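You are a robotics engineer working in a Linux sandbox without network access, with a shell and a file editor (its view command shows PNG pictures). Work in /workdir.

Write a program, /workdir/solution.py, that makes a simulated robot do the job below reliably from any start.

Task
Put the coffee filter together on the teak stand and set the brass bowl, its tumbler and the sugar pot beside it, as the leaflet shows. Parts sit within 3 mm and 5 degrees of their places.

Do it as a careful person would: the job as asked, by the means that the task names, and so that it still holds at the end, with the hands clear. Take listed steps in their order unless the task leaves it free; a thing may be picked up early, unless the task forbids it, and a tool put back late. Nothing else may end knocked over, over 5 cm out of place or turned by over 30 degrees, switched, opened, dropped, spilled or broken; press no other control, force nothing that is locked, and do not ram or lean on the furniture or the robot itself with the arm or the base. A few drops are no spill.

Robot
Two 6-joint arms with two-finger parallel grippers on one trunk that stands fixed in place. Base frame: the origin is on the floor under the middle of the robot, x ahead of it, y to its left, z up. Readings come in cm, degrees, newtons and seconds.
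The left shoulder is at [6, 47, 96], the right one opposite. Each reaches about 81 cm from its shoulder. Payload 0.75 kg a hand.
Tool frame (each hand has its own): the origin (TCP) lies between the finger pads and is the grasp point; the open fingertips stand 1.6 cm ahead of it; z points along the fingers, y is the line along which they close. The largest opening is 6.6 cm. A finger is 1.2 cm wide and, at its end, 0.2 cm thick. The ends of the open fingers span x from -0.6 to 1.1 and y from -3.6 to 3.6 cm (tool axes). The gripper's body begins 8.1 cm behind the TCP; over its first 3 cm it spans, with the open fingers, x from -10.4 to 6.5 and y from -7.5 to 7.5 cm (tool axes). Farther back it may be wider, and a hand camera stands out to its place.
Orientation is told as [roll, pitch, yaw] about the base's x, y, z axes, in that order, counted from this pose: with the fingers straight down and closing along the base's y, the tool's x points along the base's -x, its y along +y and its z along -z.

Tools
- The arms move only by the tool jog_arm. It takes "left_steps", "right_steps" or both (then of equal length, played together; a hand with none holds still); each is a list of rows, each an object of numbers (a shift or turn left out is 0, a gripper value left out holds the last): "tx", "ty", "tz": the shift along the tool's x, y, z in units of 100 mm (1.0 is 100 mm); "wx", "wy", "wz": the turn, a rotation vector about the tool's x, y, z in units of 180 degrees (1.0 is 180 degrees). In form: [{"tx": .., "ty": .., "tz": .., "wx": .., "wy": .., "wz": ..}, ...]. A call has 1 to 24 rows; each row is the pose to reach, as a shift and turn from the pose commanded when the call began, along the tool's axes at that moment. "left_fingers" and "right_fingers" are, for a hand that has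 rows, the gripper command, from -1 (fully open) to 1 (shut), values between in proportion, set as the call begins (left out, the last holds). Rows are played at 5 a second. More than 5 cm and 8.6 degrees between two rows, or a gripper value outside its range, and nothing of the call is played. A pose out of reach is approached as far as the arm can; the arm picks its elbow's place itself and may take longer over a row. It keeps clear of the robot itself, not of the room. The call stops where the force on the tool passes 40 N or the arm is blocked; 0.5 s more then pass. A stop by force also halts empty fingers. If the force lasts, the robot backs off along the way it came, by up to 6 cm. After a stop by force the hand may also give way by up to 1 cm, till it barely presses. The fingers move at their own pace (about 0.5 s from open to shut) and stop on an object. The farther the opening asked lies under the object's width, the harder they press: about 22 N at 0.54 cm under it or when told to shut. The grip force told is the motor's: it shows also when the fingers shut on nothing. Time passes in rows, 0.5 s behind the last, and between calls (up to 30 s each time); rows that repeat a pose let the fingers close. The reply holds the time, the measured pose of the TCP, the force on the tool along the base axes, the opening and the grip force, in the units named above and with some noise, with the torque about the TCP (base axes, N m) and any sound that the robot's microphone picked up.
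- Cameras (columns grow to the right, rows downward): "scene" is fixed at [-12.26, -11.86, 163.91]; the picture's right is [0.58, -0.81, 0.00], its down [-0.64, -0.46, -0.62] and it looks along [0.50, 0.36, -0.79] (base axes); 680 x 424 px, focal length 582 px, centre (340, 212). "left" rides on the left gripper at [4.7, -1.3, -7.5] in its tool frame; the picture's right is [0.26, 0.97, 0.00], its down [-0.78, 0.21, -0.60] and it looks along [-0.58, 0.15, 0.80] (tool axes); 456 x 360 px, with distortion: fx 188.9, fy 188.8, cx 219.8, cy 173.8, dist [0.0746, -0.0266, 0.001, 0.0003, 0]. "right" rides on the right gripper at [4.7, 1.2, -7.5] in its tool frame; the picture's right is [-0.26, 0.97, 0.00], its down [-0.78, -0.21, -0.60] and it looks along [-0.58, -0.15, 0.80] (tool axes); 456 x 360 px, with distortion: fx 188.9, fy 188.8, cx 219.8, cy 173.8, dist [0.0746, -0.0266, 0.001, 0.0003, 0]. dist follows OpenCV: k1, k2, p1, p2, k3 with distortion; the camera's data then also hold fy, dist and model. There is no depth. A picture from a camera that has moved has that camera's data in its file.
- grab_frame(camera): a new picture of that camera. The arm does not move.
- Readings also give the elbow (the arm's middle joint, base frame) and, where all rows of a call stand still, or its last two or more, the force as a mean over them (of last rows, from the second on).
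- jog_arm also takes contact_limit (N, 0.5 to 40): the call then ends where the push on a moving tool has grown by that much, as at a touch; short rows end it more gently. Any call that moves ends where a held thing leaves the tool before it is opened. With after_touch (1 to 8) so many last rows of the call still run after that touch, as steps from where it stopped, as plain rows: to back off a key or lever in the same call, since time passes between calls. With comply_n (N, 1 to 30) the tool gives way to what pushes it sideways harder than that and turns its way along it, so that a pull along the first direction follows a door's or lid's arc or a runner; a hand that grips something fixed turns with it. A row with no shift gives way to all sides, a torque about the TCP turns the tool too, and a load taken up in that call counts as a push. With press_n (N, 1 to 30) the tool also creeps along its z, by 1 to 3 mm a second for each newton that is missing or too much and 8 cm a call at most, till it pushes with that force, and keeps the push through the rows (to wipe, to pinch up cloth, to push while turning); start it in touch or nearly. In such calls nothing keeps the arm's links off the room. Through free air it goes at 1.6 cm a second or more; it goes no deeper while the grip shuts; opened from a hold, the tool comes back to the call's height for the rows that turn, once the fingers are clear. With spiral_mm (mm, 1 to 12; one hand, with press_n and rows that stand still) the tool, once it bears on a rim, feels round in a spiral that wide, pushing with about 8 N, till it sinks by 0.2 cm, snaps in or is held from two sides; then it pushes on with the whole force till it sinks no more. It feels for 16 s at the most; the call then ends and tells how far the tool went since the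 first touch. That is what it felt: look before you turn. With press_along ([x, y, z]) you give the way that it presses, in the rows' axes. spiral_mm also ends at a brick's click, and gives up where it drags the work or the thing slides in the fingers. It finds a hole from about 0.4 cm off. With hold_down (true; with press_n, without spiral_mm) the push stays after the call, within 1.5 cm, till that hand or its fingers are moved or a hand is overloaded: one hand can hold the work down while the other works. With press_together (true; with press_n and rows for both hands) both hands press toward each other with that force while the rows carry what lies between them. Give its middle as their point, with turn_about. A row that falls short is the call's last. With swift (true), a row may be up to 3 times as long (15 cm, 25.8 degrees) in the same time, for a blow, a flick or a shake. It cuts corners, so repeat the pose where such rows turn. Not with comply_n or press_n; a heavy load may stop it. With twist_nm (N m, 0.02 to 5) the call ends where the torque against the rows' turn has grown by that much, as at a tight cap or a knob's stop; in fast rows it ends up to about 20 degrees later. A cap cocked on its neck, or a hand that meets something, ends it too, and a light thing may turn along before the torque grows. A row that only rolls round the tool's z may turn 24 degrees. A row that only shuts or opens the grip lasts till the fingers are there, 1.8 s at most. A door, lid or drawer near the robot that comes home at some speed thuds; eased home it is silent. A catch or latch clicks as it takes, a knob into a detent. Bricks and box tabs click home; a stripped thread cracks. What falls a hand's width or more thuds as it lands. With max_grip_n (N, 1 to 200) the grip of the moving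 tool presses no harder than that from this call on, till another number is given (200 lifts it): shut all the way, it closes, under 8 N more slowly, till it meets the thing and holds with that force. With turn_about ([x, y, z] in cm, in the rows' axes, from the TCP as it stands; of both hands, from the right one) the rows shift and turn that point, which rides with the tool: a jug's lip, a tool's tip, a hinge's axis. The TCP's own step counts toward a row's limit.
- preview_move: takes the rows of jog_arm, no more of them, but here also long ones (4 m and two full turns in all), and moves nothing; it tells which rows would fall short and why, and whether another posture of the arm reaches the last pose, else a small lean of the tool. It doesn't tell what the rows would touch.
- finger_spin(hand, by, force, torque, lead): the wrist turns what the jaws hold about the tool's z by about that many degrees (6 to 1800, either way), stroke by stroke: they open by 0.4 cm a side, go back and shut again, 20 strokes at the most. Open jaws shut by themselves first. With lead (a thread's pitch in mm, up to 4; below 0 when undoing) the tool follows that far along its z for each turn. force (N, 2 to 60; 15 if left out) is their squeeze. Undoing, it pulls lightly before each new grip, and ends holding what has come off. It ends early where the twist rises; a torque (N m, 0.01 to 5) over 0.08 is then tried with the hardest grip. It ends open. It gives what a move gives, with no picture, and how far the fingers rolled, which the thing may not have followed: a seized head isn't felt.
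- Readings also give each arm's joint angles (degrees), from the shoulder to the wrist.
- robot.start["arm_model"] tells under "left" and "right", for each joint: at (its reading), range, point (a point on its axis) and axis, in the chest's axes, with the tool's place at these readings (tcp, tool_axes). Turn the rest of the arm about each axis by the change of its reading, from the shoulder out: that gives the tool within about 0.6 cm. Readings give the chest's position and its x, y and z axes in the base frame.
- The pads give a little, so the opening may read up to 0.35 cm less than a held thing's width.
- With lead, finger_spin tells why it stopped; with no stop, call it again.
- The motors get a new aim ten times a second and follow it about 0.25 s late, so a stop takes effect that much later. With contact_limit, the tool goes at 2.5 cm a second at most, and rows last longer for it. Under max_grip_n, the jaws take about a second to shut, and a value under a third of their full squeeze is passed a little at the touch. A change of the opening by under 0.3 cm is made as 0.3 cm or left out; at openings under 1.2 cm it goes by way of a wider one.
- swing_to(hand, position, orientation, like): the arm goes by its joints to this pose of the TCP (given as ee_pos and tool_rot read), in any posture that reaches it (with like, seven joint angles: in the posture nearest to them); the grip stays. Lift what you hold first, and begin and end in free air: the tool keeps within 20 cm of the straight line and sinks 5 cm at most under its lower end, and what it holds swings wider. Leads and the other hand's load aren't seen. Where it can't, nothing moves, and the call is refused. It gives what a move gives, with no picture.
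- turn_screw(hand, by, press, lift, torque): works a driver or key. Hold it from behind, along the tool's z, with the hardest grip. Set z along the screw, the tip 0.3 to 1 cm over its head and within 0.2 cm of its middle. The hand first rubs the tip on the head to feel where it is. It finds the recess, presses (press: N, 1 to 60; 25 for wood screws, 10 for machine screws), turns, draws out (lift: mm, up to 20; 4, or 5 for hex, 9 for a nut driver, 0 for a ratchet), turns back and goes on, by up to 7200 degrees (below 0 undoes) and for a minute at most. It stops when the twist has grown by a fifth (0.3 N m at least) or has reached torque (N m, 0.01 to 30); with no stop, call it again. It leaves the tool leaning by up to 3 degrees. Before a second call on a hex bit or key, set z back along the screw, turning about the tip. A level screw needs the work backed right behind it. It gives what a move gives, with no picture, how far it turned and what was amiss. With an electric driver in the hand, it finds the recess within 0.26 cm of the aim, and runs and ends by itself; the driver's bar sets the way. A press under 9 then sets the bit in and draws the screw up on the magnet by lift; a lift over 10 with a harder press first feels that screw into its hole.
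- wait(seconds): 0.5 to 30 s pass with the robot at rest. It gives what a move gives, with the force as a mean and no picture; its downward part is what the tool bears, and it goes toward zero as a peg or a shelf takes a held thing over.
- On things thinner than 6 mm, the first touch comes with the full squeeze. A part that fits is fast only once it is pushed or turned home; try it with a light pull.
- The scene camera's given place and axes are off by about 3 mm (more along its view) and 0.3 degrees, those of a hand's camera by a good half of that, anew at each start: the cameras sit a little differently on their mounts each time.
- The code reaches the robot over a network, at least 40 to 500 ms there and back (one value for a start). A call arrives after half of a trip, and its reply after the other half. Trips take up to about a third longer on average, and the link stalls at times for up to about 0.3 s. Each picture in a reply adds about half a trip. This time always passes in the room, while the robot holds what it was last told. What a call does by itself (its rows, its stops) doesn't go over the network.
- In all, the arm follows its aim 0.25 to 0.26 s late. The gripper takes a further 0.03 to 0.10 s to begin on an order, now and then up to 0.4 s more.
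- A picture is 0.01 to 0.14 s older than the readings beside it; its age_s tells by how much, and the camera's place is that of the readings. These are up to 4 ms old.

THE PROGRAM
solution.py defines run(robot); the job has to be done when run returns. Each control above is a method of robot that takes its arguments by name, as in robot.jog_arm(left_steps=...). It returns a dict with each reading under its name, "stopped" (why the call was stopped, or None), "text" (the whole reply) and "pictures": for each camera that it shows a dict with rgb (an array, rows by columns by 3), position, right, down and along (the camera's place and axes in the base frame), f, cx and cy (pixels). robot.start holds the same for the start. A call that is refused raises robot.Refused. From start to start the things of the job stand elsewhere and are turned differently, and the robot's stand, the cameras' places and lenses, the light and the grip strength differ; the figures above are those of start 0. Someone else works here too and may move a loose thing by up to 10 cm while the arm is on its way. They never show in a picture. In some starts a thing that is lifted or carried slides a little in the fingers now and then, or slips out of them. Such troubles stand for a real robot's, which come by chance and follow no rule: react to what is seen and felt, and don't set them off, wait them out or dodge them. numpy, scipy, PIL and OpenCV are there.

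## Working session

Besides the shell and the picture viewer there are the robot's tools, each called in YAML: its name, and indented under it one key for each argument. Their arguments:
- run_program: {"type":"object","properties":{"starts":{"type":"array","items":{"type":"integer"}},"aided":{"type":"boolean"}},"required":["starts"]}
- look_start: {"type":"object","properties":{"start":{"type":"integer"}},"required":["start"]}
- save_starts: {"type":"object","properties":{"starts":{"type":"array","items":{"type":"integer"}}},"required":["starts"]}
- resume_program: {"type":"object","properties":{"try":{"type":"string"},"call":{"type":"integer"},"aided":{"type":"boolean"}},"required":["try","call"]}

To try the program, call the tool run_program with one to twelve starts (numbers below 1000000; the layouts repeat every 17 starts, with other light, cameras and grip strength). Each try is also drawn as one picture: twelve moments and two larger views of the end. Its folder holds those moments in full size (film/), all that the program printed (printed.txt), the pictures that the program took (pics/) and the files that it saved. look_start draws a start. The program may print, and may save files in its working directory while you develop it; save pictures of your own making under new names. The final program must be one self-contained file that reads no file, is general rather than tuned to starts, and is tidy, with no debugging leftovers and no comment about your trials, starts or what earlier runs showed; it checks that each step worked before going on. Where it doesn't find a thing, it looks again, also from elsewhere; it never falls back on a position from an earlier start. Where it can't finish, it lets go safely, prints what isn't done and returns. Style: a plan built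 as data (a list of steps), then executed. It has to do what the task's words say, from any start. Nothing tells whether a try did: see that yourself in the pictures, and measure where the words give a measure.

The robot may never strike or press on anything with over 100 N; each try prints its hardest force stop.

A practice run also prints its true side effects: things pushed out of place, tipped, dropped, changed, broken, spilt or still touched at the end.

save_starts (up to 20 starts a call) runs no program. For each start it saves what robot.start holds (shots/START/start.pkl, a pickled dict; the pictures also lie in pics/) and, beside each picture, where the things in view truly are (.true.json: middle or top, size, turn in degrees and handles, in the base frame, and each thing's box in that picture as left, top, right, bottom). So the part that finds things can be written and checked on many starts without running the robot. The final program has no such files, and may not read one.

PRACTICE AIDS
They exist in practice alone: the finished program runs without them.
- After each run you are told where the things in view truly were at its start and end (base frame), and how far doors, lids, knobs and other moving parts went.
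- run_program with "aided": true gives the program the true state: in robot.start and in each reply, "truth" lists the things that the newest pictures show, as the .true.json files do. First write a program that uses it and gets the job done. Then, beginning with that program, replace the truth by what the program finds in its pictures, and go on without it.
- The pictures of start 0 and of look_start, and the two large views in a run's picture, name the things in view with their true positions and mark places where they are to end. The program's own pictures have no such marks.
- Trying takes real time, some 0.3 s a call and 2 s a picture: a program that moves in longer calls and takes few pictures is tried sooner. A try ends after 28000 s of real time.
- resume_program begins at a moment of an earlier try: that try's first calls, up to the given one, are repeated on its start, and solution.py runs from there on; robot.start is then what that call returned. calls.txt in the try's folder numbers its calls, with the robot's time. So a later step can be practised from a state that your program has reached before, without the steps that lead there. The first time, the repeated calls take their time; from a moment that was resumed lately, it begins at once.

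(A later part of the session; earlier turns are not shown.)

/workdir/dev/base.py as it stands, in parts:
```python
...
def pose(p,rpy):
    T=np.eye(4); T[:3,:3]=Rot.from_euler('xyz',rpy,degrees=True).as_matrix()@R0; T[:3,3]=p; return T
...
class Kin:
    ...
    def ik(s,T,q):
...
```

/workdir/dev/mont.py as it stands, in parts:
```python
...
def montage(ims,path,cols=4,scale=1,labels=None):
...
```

View /tmp/m0.png

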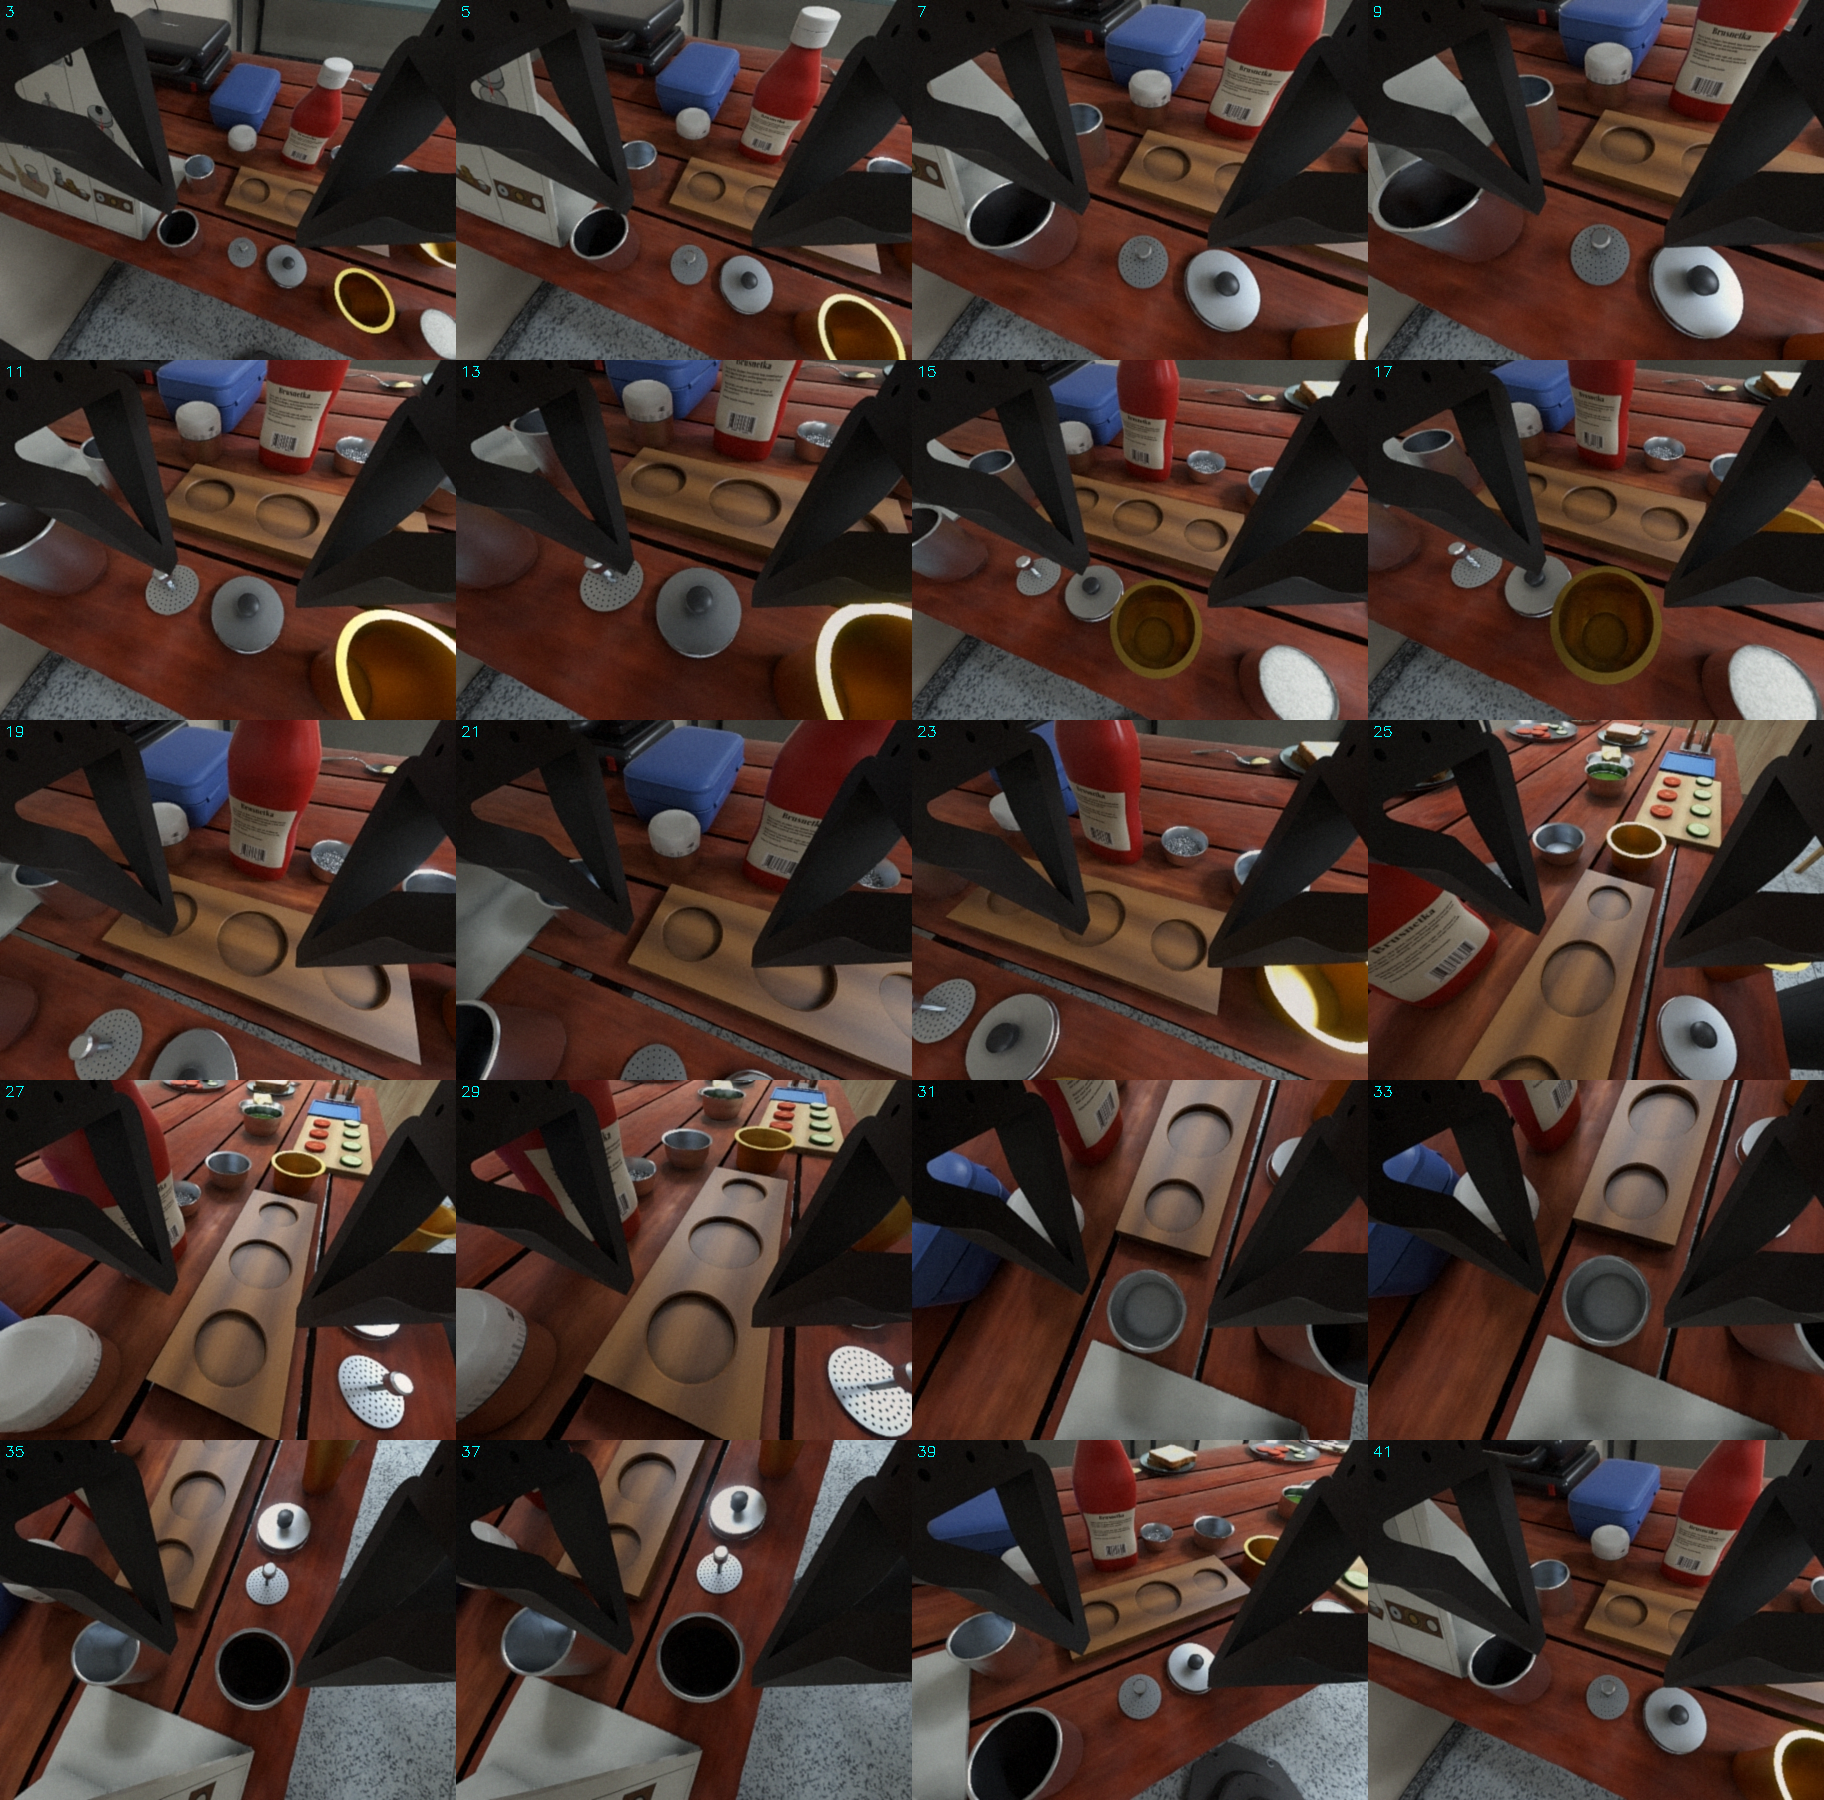

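View /tmp/m1.png

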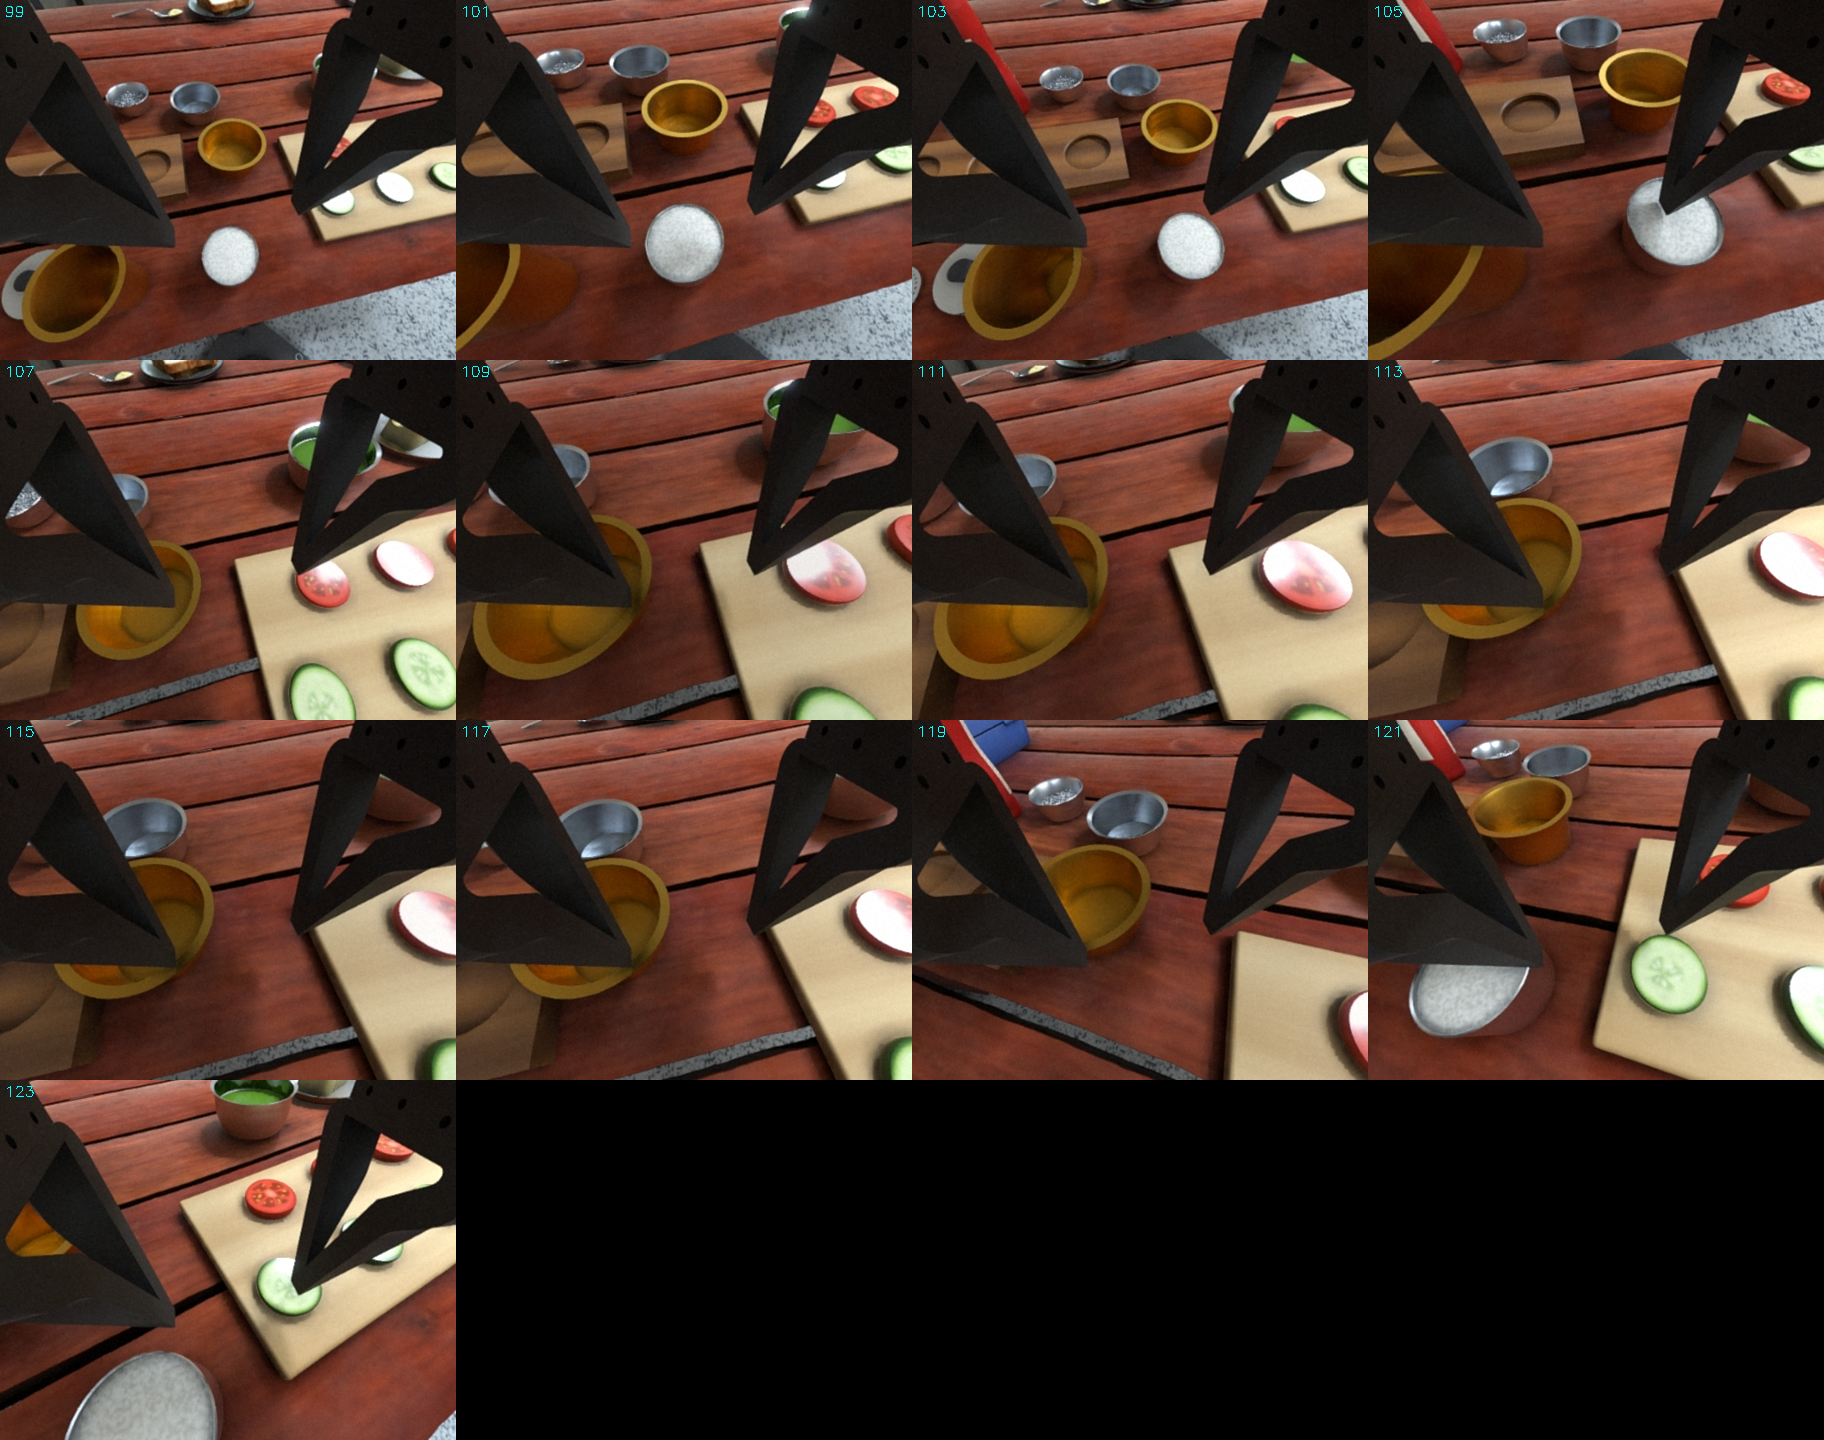

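```bash
cd /workdir; python3 - <<'E'
import sys; sys.path.insert(0,'/workdir/dev')
from base import *; from mont import *
np.set_printoptions(precision=2,suppress=True,linewidth=200)
D=pickle.load(open('/workdir/runs/004_start0/log.pkl','rb'))
K={s:Kin(D['start'],s) for s in ['left','right']}
for i,e in enumerate(D['log']):
    if e['kind']=='pic': continue
    r=e['r'];s=e['side']
    T=pose(r[s+'_ee_pos'],r[s+'_tool_rot']); q=np.array(r[s+'_joint angles'])[J]
    qm=K[s].ik(T,q); qc=K[s].ik(e['cmd'],q)
    print(i,s[0],e['kind'],r['clock'],e['cmd'][:3,3],'err',T[:3,3]-e['cmd'][:3,3],'q',qm,'qc-qm',qc-qm,'F',r[s+'_contact_force'])
for i in [102,112]: print(D['log'][i]['r']['text'])
E
```

```text
0 r swing 2.5 [ 30. -35. 105.] err [ 0.    0.21 -0.44] q [ 27.1  -16.11 109.87  -0.2   87.41  26.86] qc-qm [-0.56 -0.96  0.02  0.22 -0.18 -0.37] F [5.6, 4.6, 3.9]
2 l line 5.1 [ 34.5  25.3 102. ] err [-0.21  0.13 -0.09] q [37.38  0.08 97.83 -0.09 82.45 37.25] qc-qm [-0.1   0.21 -0.43  0.12 -0.12 -0.02] F [-6.4, 6.5, -4.3]
4 l line 7.8 [37.5 25.3 95. ] err [ 0.03 -0.2   0.35] q [ 34.85   7.59 101.17  -0.13  70.88  34.75] qc-qm [-0.3   0.21  0.43  0.15 -0.25 -0.25] F [0.6, -2.3, 3.6]
6 l line 10.4 [38.5 25.3 88. ] err [ 0.1  -0.15  0.31] q [ 33.87  14.61 105.97  -0.07  59.14  33.86] qc-qm [-0.14  0.2   0.38  0.1  -0.28 -0.19] F [1.5, -2.2, 2.7]
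8 l line 12.9 [38.5 25.3 84.5] err [ 0.19 -0.04  0.39] q [ 33.66  18.19 108.21  -0.07  53.33  33.66] qc-qm [ 0.06  0.33  0.39  0.1  -0.42  0.  ] F [0.3, -0.5, 3.8]
10 l line 15.5 [38.5 18.3 86. ] err [-0.1   0.55 -0.08] q [41.06 23.23 97.54 -0.16 59.67 40.99] qc-qm [ 0.38  0.4  -0.84  0.2   0.03  0.38] F [-6.4, 7.2, 0.7]
12 l line 17.7 [38.5 18.3 83. ] err [0.37 0.21 0.29] q [41.06 26.37 98.13 -0.36 55.15 41.12] qc-qm [ 0.38  0.3   0.15  0.4  -0.07  0.25] F [1.3, 0.0, 4.4]
14 l line 20.6 [37.5 10.3 90. ] err [ 0.22  0.6  -0.21] q [48.88 29.16 79.42 -0.45 71.97 48.87] qc-qm [ 0.47  0.11 -0.61  0.49 -0.03  0.42] F [-7.8, 9.9, -0.9]
16 l line 22.8 [37.5 10.3 87. ] err [0.51 0.29 0.08] q [48.85 31.35 81.17 -0.44 67.24 48.88] qc-qm [0.5  0.01 0.14 0.48 0.1  0.41] F [0.9, -0.7, 3.8]
18 l line 25.5 [46.5 17.3 88. ] err [ 0.09  0.19 -0.2 ] q [36.18 34.56 74.07 -0.42 71.84 36.37] qc-qm [ 0.07 -0.36  0.23  0.45 -0.31 -0.17] F [-11.3, 7.3, -1.0]
20 l line 28.1 [46.5 25.3 88. ] err [ 0.09  0.14 -0.65] q [28.1  27.38 87.46 -0.29 66.14 28.27] qc-qm [ 0.08 -1.12  0.53  0.31 -0.35 -0.14] F [10.9, -6.9, -1.6]
22 l line 31.2 [46.5  9.3 88. ] err [ 0.03 -0.02 -0.36] q [43.05 46.75 52.12 -0.27 81.7  42.84] qc-qm [-0.1  -0.8   0.8   0.31 -0.55  0.05] F [-13.4, 12.7, -1.8]
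24 l line 36.2 [48.5 17.3 90. ] err [ 0.08  0.02 -0.96] q [ 34.97  37.93  65.59  -0.24  77.61 -55.02] qc-qm [-0.01 -1.49  0.77  0.2  -0.39 -0.06] F [14.2, -10.6, -1.8]
26 l line 39.0 [50.5 26.3 88. ] err [ 0.27  0.14 -0.92] q [ 24.77  33.64  77.16  -0.26  70.19 -64.98] qc-qm [ 0.2  -1.67  1.05  0.22 -0.36 -0.08] F [12.7, -6.8, -1.9]
28 l line 41.5 [50.5 26.3 83. ] err [0.41 0.01 0.24] q [ 24.84  36.18  80.58  -0.28  62.79 -64.98] qc-qm [ 0.13 -0.16  0.8   0.24 -0.19 -0.08] F [2.2, 0.4, 3.1]
30 l line 44.5 [49.5 36.3 88. ] err [ 0.22  0.01 -0.58] q [ 23.6   31.88  83.52 -23.31  77.12 -59.04] qc-qm [ 0.17 -1.33  1.05 -0.15 -0.42  0.62] F [7.7, -3.2, -2.8]
32 l line 46.7 [49.5 37.3 85.5] err [ 0.27 -0.25  0.29] q [ 22.76  32.11  86.43 -23.99  72.74 -57.95] qc-qm [-0.1  -0.02  0.77 -0.19 -0.27  0.35] F [1.9, -1.0, 4.2]
34 l line 49.5 [38.5 34.3 89. ] err [ 0.26 -0.11 -0.28] q [ 33.1   16.17 107.01 -22.04  72.78 -47.43] qc-qm [-0.04 -0.97  0.73  0.21 -0.18 -0.09] F [8.4, -5.0, -3.2]
36 l line 51.7 [37.5 34.8 86.5] err [ 0.35 -0.14  0.42] q [ 33.16  16.19 111.02 -22.43  68.48 -45.27] qc-qm [ 0.1   0.06  0.96 -0.06 -0.7   0.01] F [4.1, -0.9, 2.3]
38 l line 55.6 [37.5 25.3 92. ] err [-0.09  0.38 -0.69] q [ 34.46  10.71 105.21  -0.6   65.34 -10.54] qc-qm [ 0.11 -0.79 -0.35  0.59 -0.08  0.06] F [0.0, 1.0, -5.3]
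40 l line 59.2 [37.5 25.3 92. ] err [ 0.    0.2  -0.55] q [ 34.51  10.68 104.96  -0.39  65.26  34.52] qc-qm [ 0.05 -0.76 -0.09  0.42 -0.01 -0.02] F [3.6, -3.2, -2.3]
42 l line 61.8 [44.5 22.3 92. ] err [-0.18  0.05  0.15] q [32.9  22.8  85.15 -0.33 72.29 32.95] qc-qm [-0.22  0.28 -0.15  0.35 -0.35 -0.32] F [-11.4, 6.1, -1.4]
43 l line 63.0 [44.7 22.3 92. ] err [-0.19  0.04  0.05] q [32.75 23.22 84.68 -0.27 72.43 32.79] qc-qm [-0.21  0.17 -0.18  0.3  -0.29 -0.3 ] F [-10.2, 5.3, -1.2]
44 l line 64.3 [44.9 22.3 92. ] err [-0.18 -0.06  0.04] q [32.74 23.6  84.08 -0.33 72.56 32.79] qc-qm [-0.33  0.11 -0.09  0.35 -0.23 -0.44] F [-10.5, 5.7, -1.3]
45 l line 65.5 [45.1 22.3 92. ] err [-0.31  0.01  0.02] q [32.62 23.66 84.04 -0.33 72.55 32.67] qc-qm [-0.34  0.37 -0.56  0.35 -0.03 -0.45] F [-11.0, 4.9, -1.0]
46 l line 66.8 [45.3 22.3 92. ] err [-0.25 -0.06 -0.05] q [32.5  24.23 83.25 -0.27 72.85 32.53] qc-qm [-0.35  0.11 -0.28  0.3  -0.13 -0.44] F [-10.7, 5.2, 0.0]
47 l line 68.1 [45.7 22.3 92. ] err [-0.24 -0.04 -0.09] q [32.2  24.89 82.26 -0.27 73.18 32.24] qc-qm [-0.32  0.1  -0.34  0.3  -0.06 -0.41] F [-10.3, 6.0, -1.4]
48 l line 69.3 [45.5 22.3 92. ] err [-0.02 -0.04 -0.08] q [32.19 24.92 82.2  -0.27 73.21 32.23] qc-qm [-0.18 -0.25  0.25  0.3  -0.29 -0.26] F [-3.4, 2.5, 0.2]
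49 l line 70.6 [45.3 22.3 92. ] err [ 0.1   0.   -0.22] q [32.2  24.83 82.62 -0.27 72.88 32.34] qc-qm [-0.06 -0.49  0.35  0.3  -0.16 -0.24] F [6.8, -4.2, 1.0]
50 l line 71.9 [45.1 22.3 92. ] err [ 0.13  0.1  -0.53] q [32.21 24.88 83.15 -0.28 72.65 32.35] qc-qm [ 0.06 -0.86  0.32  0.31 -0.13 -0.13] F [6.1, -4.4, -1.0]
51 l line 73.2 [44.9 22.3 92. ] err [ 0.21  0.18 -0.73] q [32.2  24.88 83.56 -0.26 72.47 32.33] qc-qm [ 0.21 -1.17  0.43  0.28 -0.14  0.03] F [11.2, -7.0, -1.4]
52 l line 74.4 [44.7 22.3 92. ] err [ 0.27  0.24 -0.74] q [32.23 24.61 84.03 -0.26 72.27 32.36] qc-qm [ 0.32 -1.21  0.47  0.28 -0.14  0.13] F [12.4, -6.3, -0.8]
53 l line 75.6 [44.5 22.3 92. ] err [ 0.31  0.26 -0.7 ] q [32.31 24.31 84.43 -0.26 72.17 32.45] qc-qm [ 0.37 -1.23  0.57  0.28 -0.22  0.18] F [11.4, -6.7, -0.9]
54 l line 76.9 [44.1 22.3 92. ] err [ 0.29  0.28 -0.71] q [32.57 23.65 85.53 -0.25 71.74 32.71] qc-qm [ 0.38 -1.18  0.46  0.28 -0.16  0.19] F [11.4, -6.4, -0.6]
55 l line 78.1 [44.3 22.3 92. ] err [ 0.07  0.27 -0.7 ] q [32.6  23.62 85.55 -0.25 71.74 32.73] qc-qm [ 0.22 -0.85 -0.06  0.28  0.02  0.03] F [-0.8, 1.4, -2.2]
56 l line 79.4 [44.5 22.3 92. ] err [-0.13  0.27 -0.68] q [32.6  23.6  85.53 -0.25 71.77 32.73] qc-qm [ 0.08 -0.52 -0.54  0.28  0.17 -0.1 ] F [-2.0, 2.6, -3.7]
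58 l line 81.2 [44.5 22.5 92. ] err [-0.13  0.09 -0.66] q [32.58 23.57 85.55 -0.25 71.79 32.61] qc-qm [-0.11 -0.69 -0.23  0.28  0.03 -0.2 ] F [-1.1, 0.2, -1.1]
59 l line 82.5 [44.5 22.7 92. ] err [-0.06 -0.1  -0.63] q [32.51 23.56 85.5  -0.22 71.71 32.53] qc-qm [-0.25 -0.88  0.14  0.25 -0.   -0.33] F [8.2, -5.6, 0.5]
60 l line 83.7 [44.5 22.9 92. ] err [ 0.01 -0.21 -0.63] q [32.36 23.58 85.47 -0.23 71.72 32.39] qc-qm [-0.32 -1.09  0.48  0.25 -0.13 -0.4 ] F [8.6, -7.0, -1.6]
61 l line 85.0 [44.5 23.1 92. ] err [ 0.05 -0.14 -0.7 ] q [32.03 23.48 85.78 -0.17 71.6  32.14] qc-qm [-0.2  -1.18  0.48  0.2  -0.13 -0.36] F [10.8, -7.4, -0.9]
62 l line 86.2 [44.5 23.5 92. ] err [ 0.08 -0.2  -0.67] q [31.65 23.18 86.2  -0.18 71.47 31.76] qc-qm [-0.25 -1.27  0.67  0.21 -0.23 -0.41] F [11.1, -7.8, -1.8]
63 l line 87.5 [44.5 23.3 92. ] err [ 0.07  0.01 -0.67] q [31.64 23.15 86.24 -0.18 71.46 31.75] qc-qm [-0.03 -1.05  0.33  0.21 -0.1  -0.19] F [10.0, -6.9, -0.9]
64 l line 88.8 [44.5 23.1 92. ] err [ 0.06  0.22 -0.66] q [31.64 23.12 86.27 -0.18 71.46 31.75] qc-qm [ 0.19 -0.83 -0.01  0.21  0.01  0.03] F [5.0, -3.5, -1.4]
65 l line 90.1 [44.5 22.9 92. ] err [ 0.03  0.41 -0.65] q [31.7  23.11 86.27 -0.27 71.53 31.94] qc-qm [ 0.34 -0.62 -0.32  0.29  0.06  0.05] F [-0.9, 2.2, -3.1]
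66 l line 91.3 [44.5 22.7 92. ] err [-0.01  0.54 -0.63] q [31.78 23.16 86.15 -0.21 71.68 32.  ] qc-qm [ 0.47 -0.47 -0.52  0.24  0.03  0.2 ] F [-4.7, 3.9, -3.4]
67 l line 92.6 [44.5 22.5 92. ] err [ 0.07  0.42 -0.27] q [32.09 23.08 85.55 -0.25 71.92 32.32] qc-qm [ 0.38 -0.2  -0.23  0.28 -0.09  0.09] F [-8.0, 6.3, -2.4]
68 l line 93.9 [44.5 22.3 92. ] err [ 0.08  0.5  -0.2 ] q [32.17 23.14 85.32 -0.16 72.04 32.38] qc-qm [ 0.51 -0.05 -0.32  0.19 -0.1   0.25] F [-8.2, 7.3, -2.3]
69 l line 95.2 [44.5 21.9 92. ] err [ 0.03  0.47 -0.07] q [32.67 23.26 84.85 -0.18 72.16 32.78] qc-qm [ 0.43  0.23 -0.5   0.21  0.03  0.26] F [-10.1, 7.2, -1.2]
70 l line 96.5 [44.5 22.1 92. ] err [ 0.04  0.26 -0.07] q [32.67 23.29 84.81 -0.18 72.18 32.79] qc-qm [ 0.21 -0.   -0.14  0.21 -0.11  0.05] F [-5.1, 3.6, 0.5]
71 l line 97.7 [44.5 22.3 92. ] err [ 0.13  0.01 -0.07] q [32.68 23.33 84.74 -0.21 71.98 32.8 ] qc-qm [ 0.   -0.25  0.26  0.23 -0.04 -0.17] F [-0.5, -1.1, 2.0]
73 l line 99.5 [44.5 22.3 92.2] err [ 0.11  0.03 -0.29] q [32.67 23.3  84.84 -0.21 71.92 32.79] qc-qm [ 0.01 -0.33 -0.05  0.23  0.36 -0.16] F [1.1, -0.3, 0.3]
74 l line 100.8 [44.5 22.3 92.4] err [-0.06  0.12 -0.46] q [32.68 23.3  84.78 -0.19 72.56 32.79] qc-qm [-0.   -0.45 -0.2   0.21  0.04 -0.17] F [-3.9, 2.6, -2.1]
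75 l line 102.1 [44.5 22.3 92.6] err [-0.15  0.19 -0.65] q [32.69 23.26 84.82 -0.25 72.83 32.82] qc-qm [-0.02 -0.53 -0.45  0.28  0.1  -0.2 ] F [-3.9, 2.3, -3.3]
76 l line 103.3 [44.5 22.3 92.8] err [-0.19  0.21 -0.79] q [32.69 23.29 84.66 -0.22 73.19 32.81] qc-qm [-0.01 -0.67 -0.51  0.25  0.08 -0.18] F [-3.8, 1.9, -3.7]
77 l line 104.7 [44.5 22.3 93.2] err [-0.15  0.18 -0.89] q [32.67 23.26 84.11 -0.17 73.85 32.77] qc-qm [ 0.01 -0.86 -0.4   0.19  0.08 -0.14] F [-3.5, 2.1, -5.0]
78 l line 105.9 [44.5 22.3 93. ] err [-0.09  0.13 -0.68] q [32.69 23.25 84.1  -0.19 73.65 32.8 ] qc-qm [-0.02 -0.75 -0.17  0.22 -0.05 -0.17] F [-0.9, 1.5, -2.9]
79 l line 107.2 [44.5 22.3 92.8] err [ 0.02  0.07 -0.44] q [32.69 23.32 83.91 -0.22 73.55 32.81] qc-qm [-0.01 -0.7   0.24  0.24 -0.28 -0.18] F [2.2, -1.5, -0.1]
80 l line 108.4 [44.5 22.3 92.6] err [ 0.05  0.06 -0.23] q [32.67 23.28 83.95 -0.19 73.41 32.78] qc-qm [ 0.01 -0.55  0.41  0.21 -0.47 -0.15] F [-0.3, -0.1, -0.5]
81 l line 109.7 [44.5 22.3 92.4] err [ 0.1   0.01 -0.05] q [32.69 23.18 84.14 -0.18 72.95 32.8 ] qc-qm [-0.01 -0.34  0.44  0.21 -0.35 -0.17] F [-0.3, -0.3, 0.5]
82 l line 111.0 [44.5 22.3 92.2] err [ 0.29 -0.09  0.14] q [32.65 23.26 84.03 -0.14 72.48 32.75] qc-qm [ 0.03 -0.3   0.76  0.17 -0.21 -0.12] F [3.2, -2.1, 3.4]
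83 l line 112.3 [44.5 22.3 92. ] err [ 0.27 -0.08  0.2 ] q [32.67 23.25 84.33 -0.2  72.11 32.79] qc-qm [ 0.   -0.17  0.67  0.23 -0.16 -0.17] F [2.7, -1.5, 3.0]
84 l line 113.5 [44.5 22.3 91.6] err [ 0.25 -0.07  0.36] q [32.66 23.26 84.8  -0.17 71.5  32.77] qc-qm [ 0.01  0.07  0.61  0.2  -0.21 -0.15] F [1.5, -1.6, 3.5]
85 l line 114.8 [44.5 22.3 91.8] err [ 0.19 -0.02  0.12] q [32.68 23.32 84.78 -0.23 71.73 32.81] qc-qm [-0.   -0.12  0.43  0.26 -0.11 -0.18] F [-0.5, 0.0, 1.9]
86 l line 116.1 [44.5 22.3 92. ] err [ 0.14  0.01 -0.12] q [32.67 23.38 84.76 -0.21 71.91 32.79] qc-qm [ 0.01 -0.3   0.24  0.23  0.04 -0.16] F [-4.0, 2.1, -0.2]
88 l wait 118.5 [44.5 22.3 92. ] err [ 0.15  0.01 -0.12] q [32.66 23.4  84.74 -0.21 71.92 32.78] qc-qm [ 0.01 -0.31  0.26  0.23  0.03 -0.16] F [-2.6, 2.5, -0.2]
89 l wait 121.3 [44.5 22.3 92. ] err [ 0.15  0.   -0.13] q [32.67 23.41 84.73 -0.21 71.91 32.79] qc-qm [ 0.   -0.33  0.27  0.23  0.04 -0.17] F [-4.1, 1.6, 0.6]
90 l wait 126.2 [44.5 22.3 92. ] err [ 0.13  0.01 -0.14] q [32.65 23.43 84.72 -0.15 71.98 32.76] qc-qm [ 0.02 -0.35  0.28  0.18 -0.04 -0.13] F [-1.7, 2.2, -0.7]
91 l wait 135.0 [44.5 22.3 92. ] err [ 0.13  0.   -0.15] q [32.7  23.48 84.66 -0.24 72.05 32.83] qc-qm [-0.02 -0.4   0.34  0.26 -0.1  -0.2 ] F [-1.6, 1.2, 0.0]
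92 l wait 152.0 [44.5 22.3 92. ] err [ 0.13 -0.01 -0.17] q [32.69 23.56 84.58 -0.18 72.14 32.8 ] qc-qm [-0.01 -0.48  0.42  0.21 -0.19 -0.17] F [-1.3, 0.0, 0.8]
94 l swing 153.6 [44.6 22.3 92. ] err [-0.11  0.05 -0.37] q [32.67 23.51 85.05 -0.07 71.88 32.75] qc-qm [-0.06 -0.27 -0.31  0.09  0.16 -0.19] F [1.7, -1.2, 3.4]
95 l swing 154.6 [44.5 22.3 92. ] err [-0.11  0.04 -0.49] q [32.74 23.59 85.18 -0.04 71.9  32.81] qc-qm [-0.06 -0.5  -0.18  0.07  0.05 -0.18] F [2.5, -1.8, 4.3]
96 l line 157.0 [ 28.5  31.3 102. ] err [ 0.28  0.1  -0.46] q [ 34.41 -14.31 114.     0.01  81.2   34.46] qc-qm [ 0.49 -1.04  0.08  0.02  0.1   0.39] F [7.4, -3.2, 2.6]
97 r swing 159.9 [ 36.5  -0.7 100. ] err [ 0.12 -0.1  -0.66] q [ 56.45  51.96  19.59   0.01 109.43  56.31] qc-qm [ 0.15 -1.03  0.69  0.03 -0.6   0.26] F [-3.9, -4.8, 1.3]
98 r line 162.1 [37.5 -0.7 92. ] err [-0.19 -0.03 -1.97] q [55.91 49.18 42.98 -0.01 89.89 55.85] qc-qm [-0.16 -2.18  0.31  0.04 -0.15 -0.14] F [8.9, 14.5, 0.3]
100 r line 164.6 [37.5 -0.7 85. ] err [-0.23 -0.07 -0.6 ] q [55.93 49.92 52.42 -0.03 78.5  55.78] qc-qm [-0.18 -0.62  0.    0.06 -0.19 -0.09] F [0.2, 1.9, 4.1]
102 r line 166.6 [37.5  9.3 92. ] err [-0.02 -6.31 -5.1 ] q [57.8  66.25 15.67 -0.01 99.5  57.64] qc-qm [ 2.96 -3.38 -0.37  0.05  2.31  3.07] F [-0.4, -1.5, 1.5]
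104 r line 169.0 [37.5 10.3 87. ] err [ 0.01 -6.57 -5.17] q [58.14 70.82 16.23  0.03 94.51 58.18] qc-qm [ 3.05 -3.27 -1.53  0.    3.22  2.96] F [-2.3, -4.7, 2.9]
106 r line 172.4 [48.5 -3.7 92. ] err [-0.26 -6.36 -6.5 ] q [41.21 51.89 46.53 -0.12 84.02 41.35] qc-qm [  4.31  14.44 -39.93   0.15  23.07   4.13] F [16.5, 13.7, -3.2]
108 r line 174.9 [49.5 -3.7 85. ] err [-0.46 -5.77 -3.98] q [41.04 55.72 47.79  0.13 77.11 40.46] qc-qm [  3.81  16.45 -39.99  -0.1   22.95   4.35] F [-12.1, -8.6, 11.0]
110 r line 177.1 [49.5 -3.7 82.5] err [ 0.21 -5.06 -1.62] q [40.97 56.27 47.    0.61 74.97 40.36] qc-qm [  3.88  18.5  -39.8   -0.59  23.09   4.45] F [-12.7, -11.4, 25.5]
112 r line 179.1 [49.5  5.3 90. ] err [ -0.21 -10.74  -8.86] q [43.84 70.95 17.28 -0.06 92.59 43.49] qc-qm [ 6.38 -6.57 -0.38  0.09  6.11  6.69] F [-1.7, -2.5, 2.8]
114 r line 180.7 [49.5  8.3 82. ] err [ -0.08 -13.57  -0.99] q [43.82 71.16 17.1   0.09 91.99 43.58] qc-qm [ 7.96 -0.23  0.2  -0.07 -0.26  8.16] F [5.0, 4.4, 9.0]
116 r line 182.4 [46.5 17.3 84. ] err [  2.94 -22.49  -2.99] q [43.84 70.32 18.8   0.17 90.79 43.8 ] qc-qm [13.8  -1.2  -0.1  -0.15  1.33 13.8 ] F [6.4, 4.3, 9.1]
118 r line 185.0 [48.5 17.3 88. ] err [  0.83 -22.74  -6.61] q [43.81 70.75 17.2  -0.04 92.73 14.26] qc-qm [ 12.55  -3.4   -0.6    0.01   3.26 -45.66] F [-7.5, -7.2, 2.3]
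120 r line 187.7 [48.5  8.3 88. ] err [ -6.95 -18.5   -7.46] q [46.03 42.94 73.64 -0.14 64.77 16.44] qc-qm [  6.42  34.85 -80.04   0.11  43.74 -53.9 ] F [12.0, 9.8, -3.3]
122 r line 191.3 [48.5  8.3 88. ] err [ -7.09 -18.54  -7.4 ] q [46.05 42.61 74.14  0.03 64.53 60.79] qc-qm [  6.39  34.88 -79.94  -0.03  43.71 -53.25] F [10.6, 9.9, -4.1]
clock: 166.6
left_ee_pos: [28.65, 31.39, 101.48]
left_tool_rot: [0.6, 0.8, 0.1]
left_contact_force: [6.7, -2.0, 1.7]
left_wrist_torque: [-0.01, -0.1, -0.13]
left_opening: 6.6
left_grip_force: 0.1
left_joint angles: [34.5, -14.4, 0.0, 114.2, 0.0, 81.3, 34.5]
left_elbow: [4.62, 48.01, 126.5]
right_ee_pos: [37.48, 2.99, 86.9]
right_tool_rot: [-1.2, 0.7, 0.1]
right_contact_force: [-0.4, -1.5, 1.5]
right_wrist_torque: [-0.09, 0.1, 0.15]
right_opening: 6.6
right_grip_force: 0.0
right_joint angles: [57.8, 66.4, 0.0, 15.3, 0.0, 99.7, 57.7]
right_elbow: [21.9, -21.7, 102.61]
right hand out of reach, approached as far as the arm can: row 3 (row 3: the arm is stretched; short by 2.4 cm and 0.0 degrees)
right joints allow a turn about the tool's z of: [110.0, -230.0]
chest position: [-0.01, 0.01, 96.02]
chest axes: [[1.0, 0.0, 0.0], [0.0, 1.0, 0.0], [0.0, 0.0, 1.0]]
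clock: 179.1
left_ee_pos: [28.58, 31.39, 101.48]
left_tool_rot: [0.6, 0.9, 0.0]
left_contact_force: [3.3, -1.2, -0.6]
left_wrist_torque: [-0.01, -0.04, -0.09]
left_opening: 6.6
left_grip_force: 0.0
left_joint angles: [34.6, -14.5, 0.0, 114.3, 0.0, 81.3, 34.6]
left_elbow: [4.62, 48.01, 126.5]
right_ee_pos: [49.29, -5.44, 81.14]
right_tool_rot: [-0.6, 0.5, 0.3]
right_contact_force: [-1.7, -2.5, 2.8]
right_wrist_torque: [0.15, -0.02, 0.08]
right_opening: 6.6
right_grip_force: 0.0
right_joint angles: [43.8, 71.1, 0.0, 16.9, 0.0, 92.8, 43.5]
right_elbow: [27.91, -26.0, 100.12]
right hand out of reach, approached as far as the arm can: row 3 (row 3: joint 2 at its end (1 is at the shoulder); short by 3.1 cm and 0.0 degrees)
right joints allow a turn about the tool's z of: [130.0, -210.0]
chest position: [-0.01, 0.01, 96.02]
chest axes: [[1.0, 0.0, 0.0], [0.0, 1.0, 0.0], [0.0, 0.0, 1.0]]
```

```bash
cd /workdir; cat > dev/vis0.py <<'E'
import numpy as np, cv2
from scipy.spatial.transform import Rotation as Rot
from scipy.ndimage import map_coordinates
def camT(p):
    T=np.eye(4); T[:3,:3]=Rot.from_matrix(np.array([p['right'],p['down'],p['along']]).T).as_matrix(); T[:3,3]=p['position']; return T
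def proj(p,T,X):
    c=(X-T[:3,3])@T[:3,:3]; z=np.maximum(c[:,2],1e-3); x=c[:,0]/z; y=c[:,1]/z
    r2=np.minimum(x*x+y*y,3.2); k1,k2,p1,p2,k3=p.get('dist',np.zeros(5))
    g=1+k1*r2+k2*r2**2
    return np.c_[p['cx']+p['f']*(x*g+2*p1*x*y+p2*(r2+2*x*x)), p['cy']+p.get('fy',p['f'])*(y*g+p1*(r2+2*y*y)+2*p2*x*y)]
def circ(c,r,n=60):
    a=np.linspace(0,2*np.pi,n,endpoint=False); return np.c_[c[0]+r*np.cos(a),c[1]+r*np.sin(a),np.full(n,c[2])]
def seg(a,b,n=30): return np.linspace(a,b,n)
def draw(p,T,curves,s=3,gamma=0.7):
    im=cv2.resize(((p['rgb']/255.)**gamma*255).astype('uint8'),None,fx=s,fy=s,interpolation=cv2.INTER_CUBIC)
    for X in curves:
        for u in proj(p,T,X):
            if np.abs(u).max()<2000: cv2.circle(im,tuple(((u+0.5)*s-0.5).round().astype(int)),1,(0,255,0),-1)
    return im
E
python3 - <<'E'
import sys; sys.path.insert(0,'/workdir/dev')
from base import *; from mont import *; from vis0 import *
D=pickle.load(open('/workdir/runs/004_start0/log.pkl','rb'))
S=np.array([50.5,17.3,77.8])
C=[seg(S+[a,b,0],S+[c,d,0]) for a,b,c,d in [(-5,-14,5,-14),(5,-14,5,14),(5,14,-5,14),(-5,14,-5,-14)]]+[circ(S+[0,y,0],r) for y,r in [(9.5,3),(0,3.5),(-9.5,2.7)]]
C+=[circ([49.4,37.9,82],2.9),circ([37.2,35.2,83.2],2.9),circ([38.7,25.5,76.1],2.45),circ([36.7,10.1,83.4],3.2),circ([50.3,-3.6,80],4.4),circ([36.8,-.6,80.2],2.6)]
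ims=[draw(D['log'][i]['pic'],camT(D['log'][i]['pic']),C,2)[::-1,::-1] for i in [19,29,33,101]]
montage(ims,'/tmp/m0.png',2)
E
```

```text
(no output)
```

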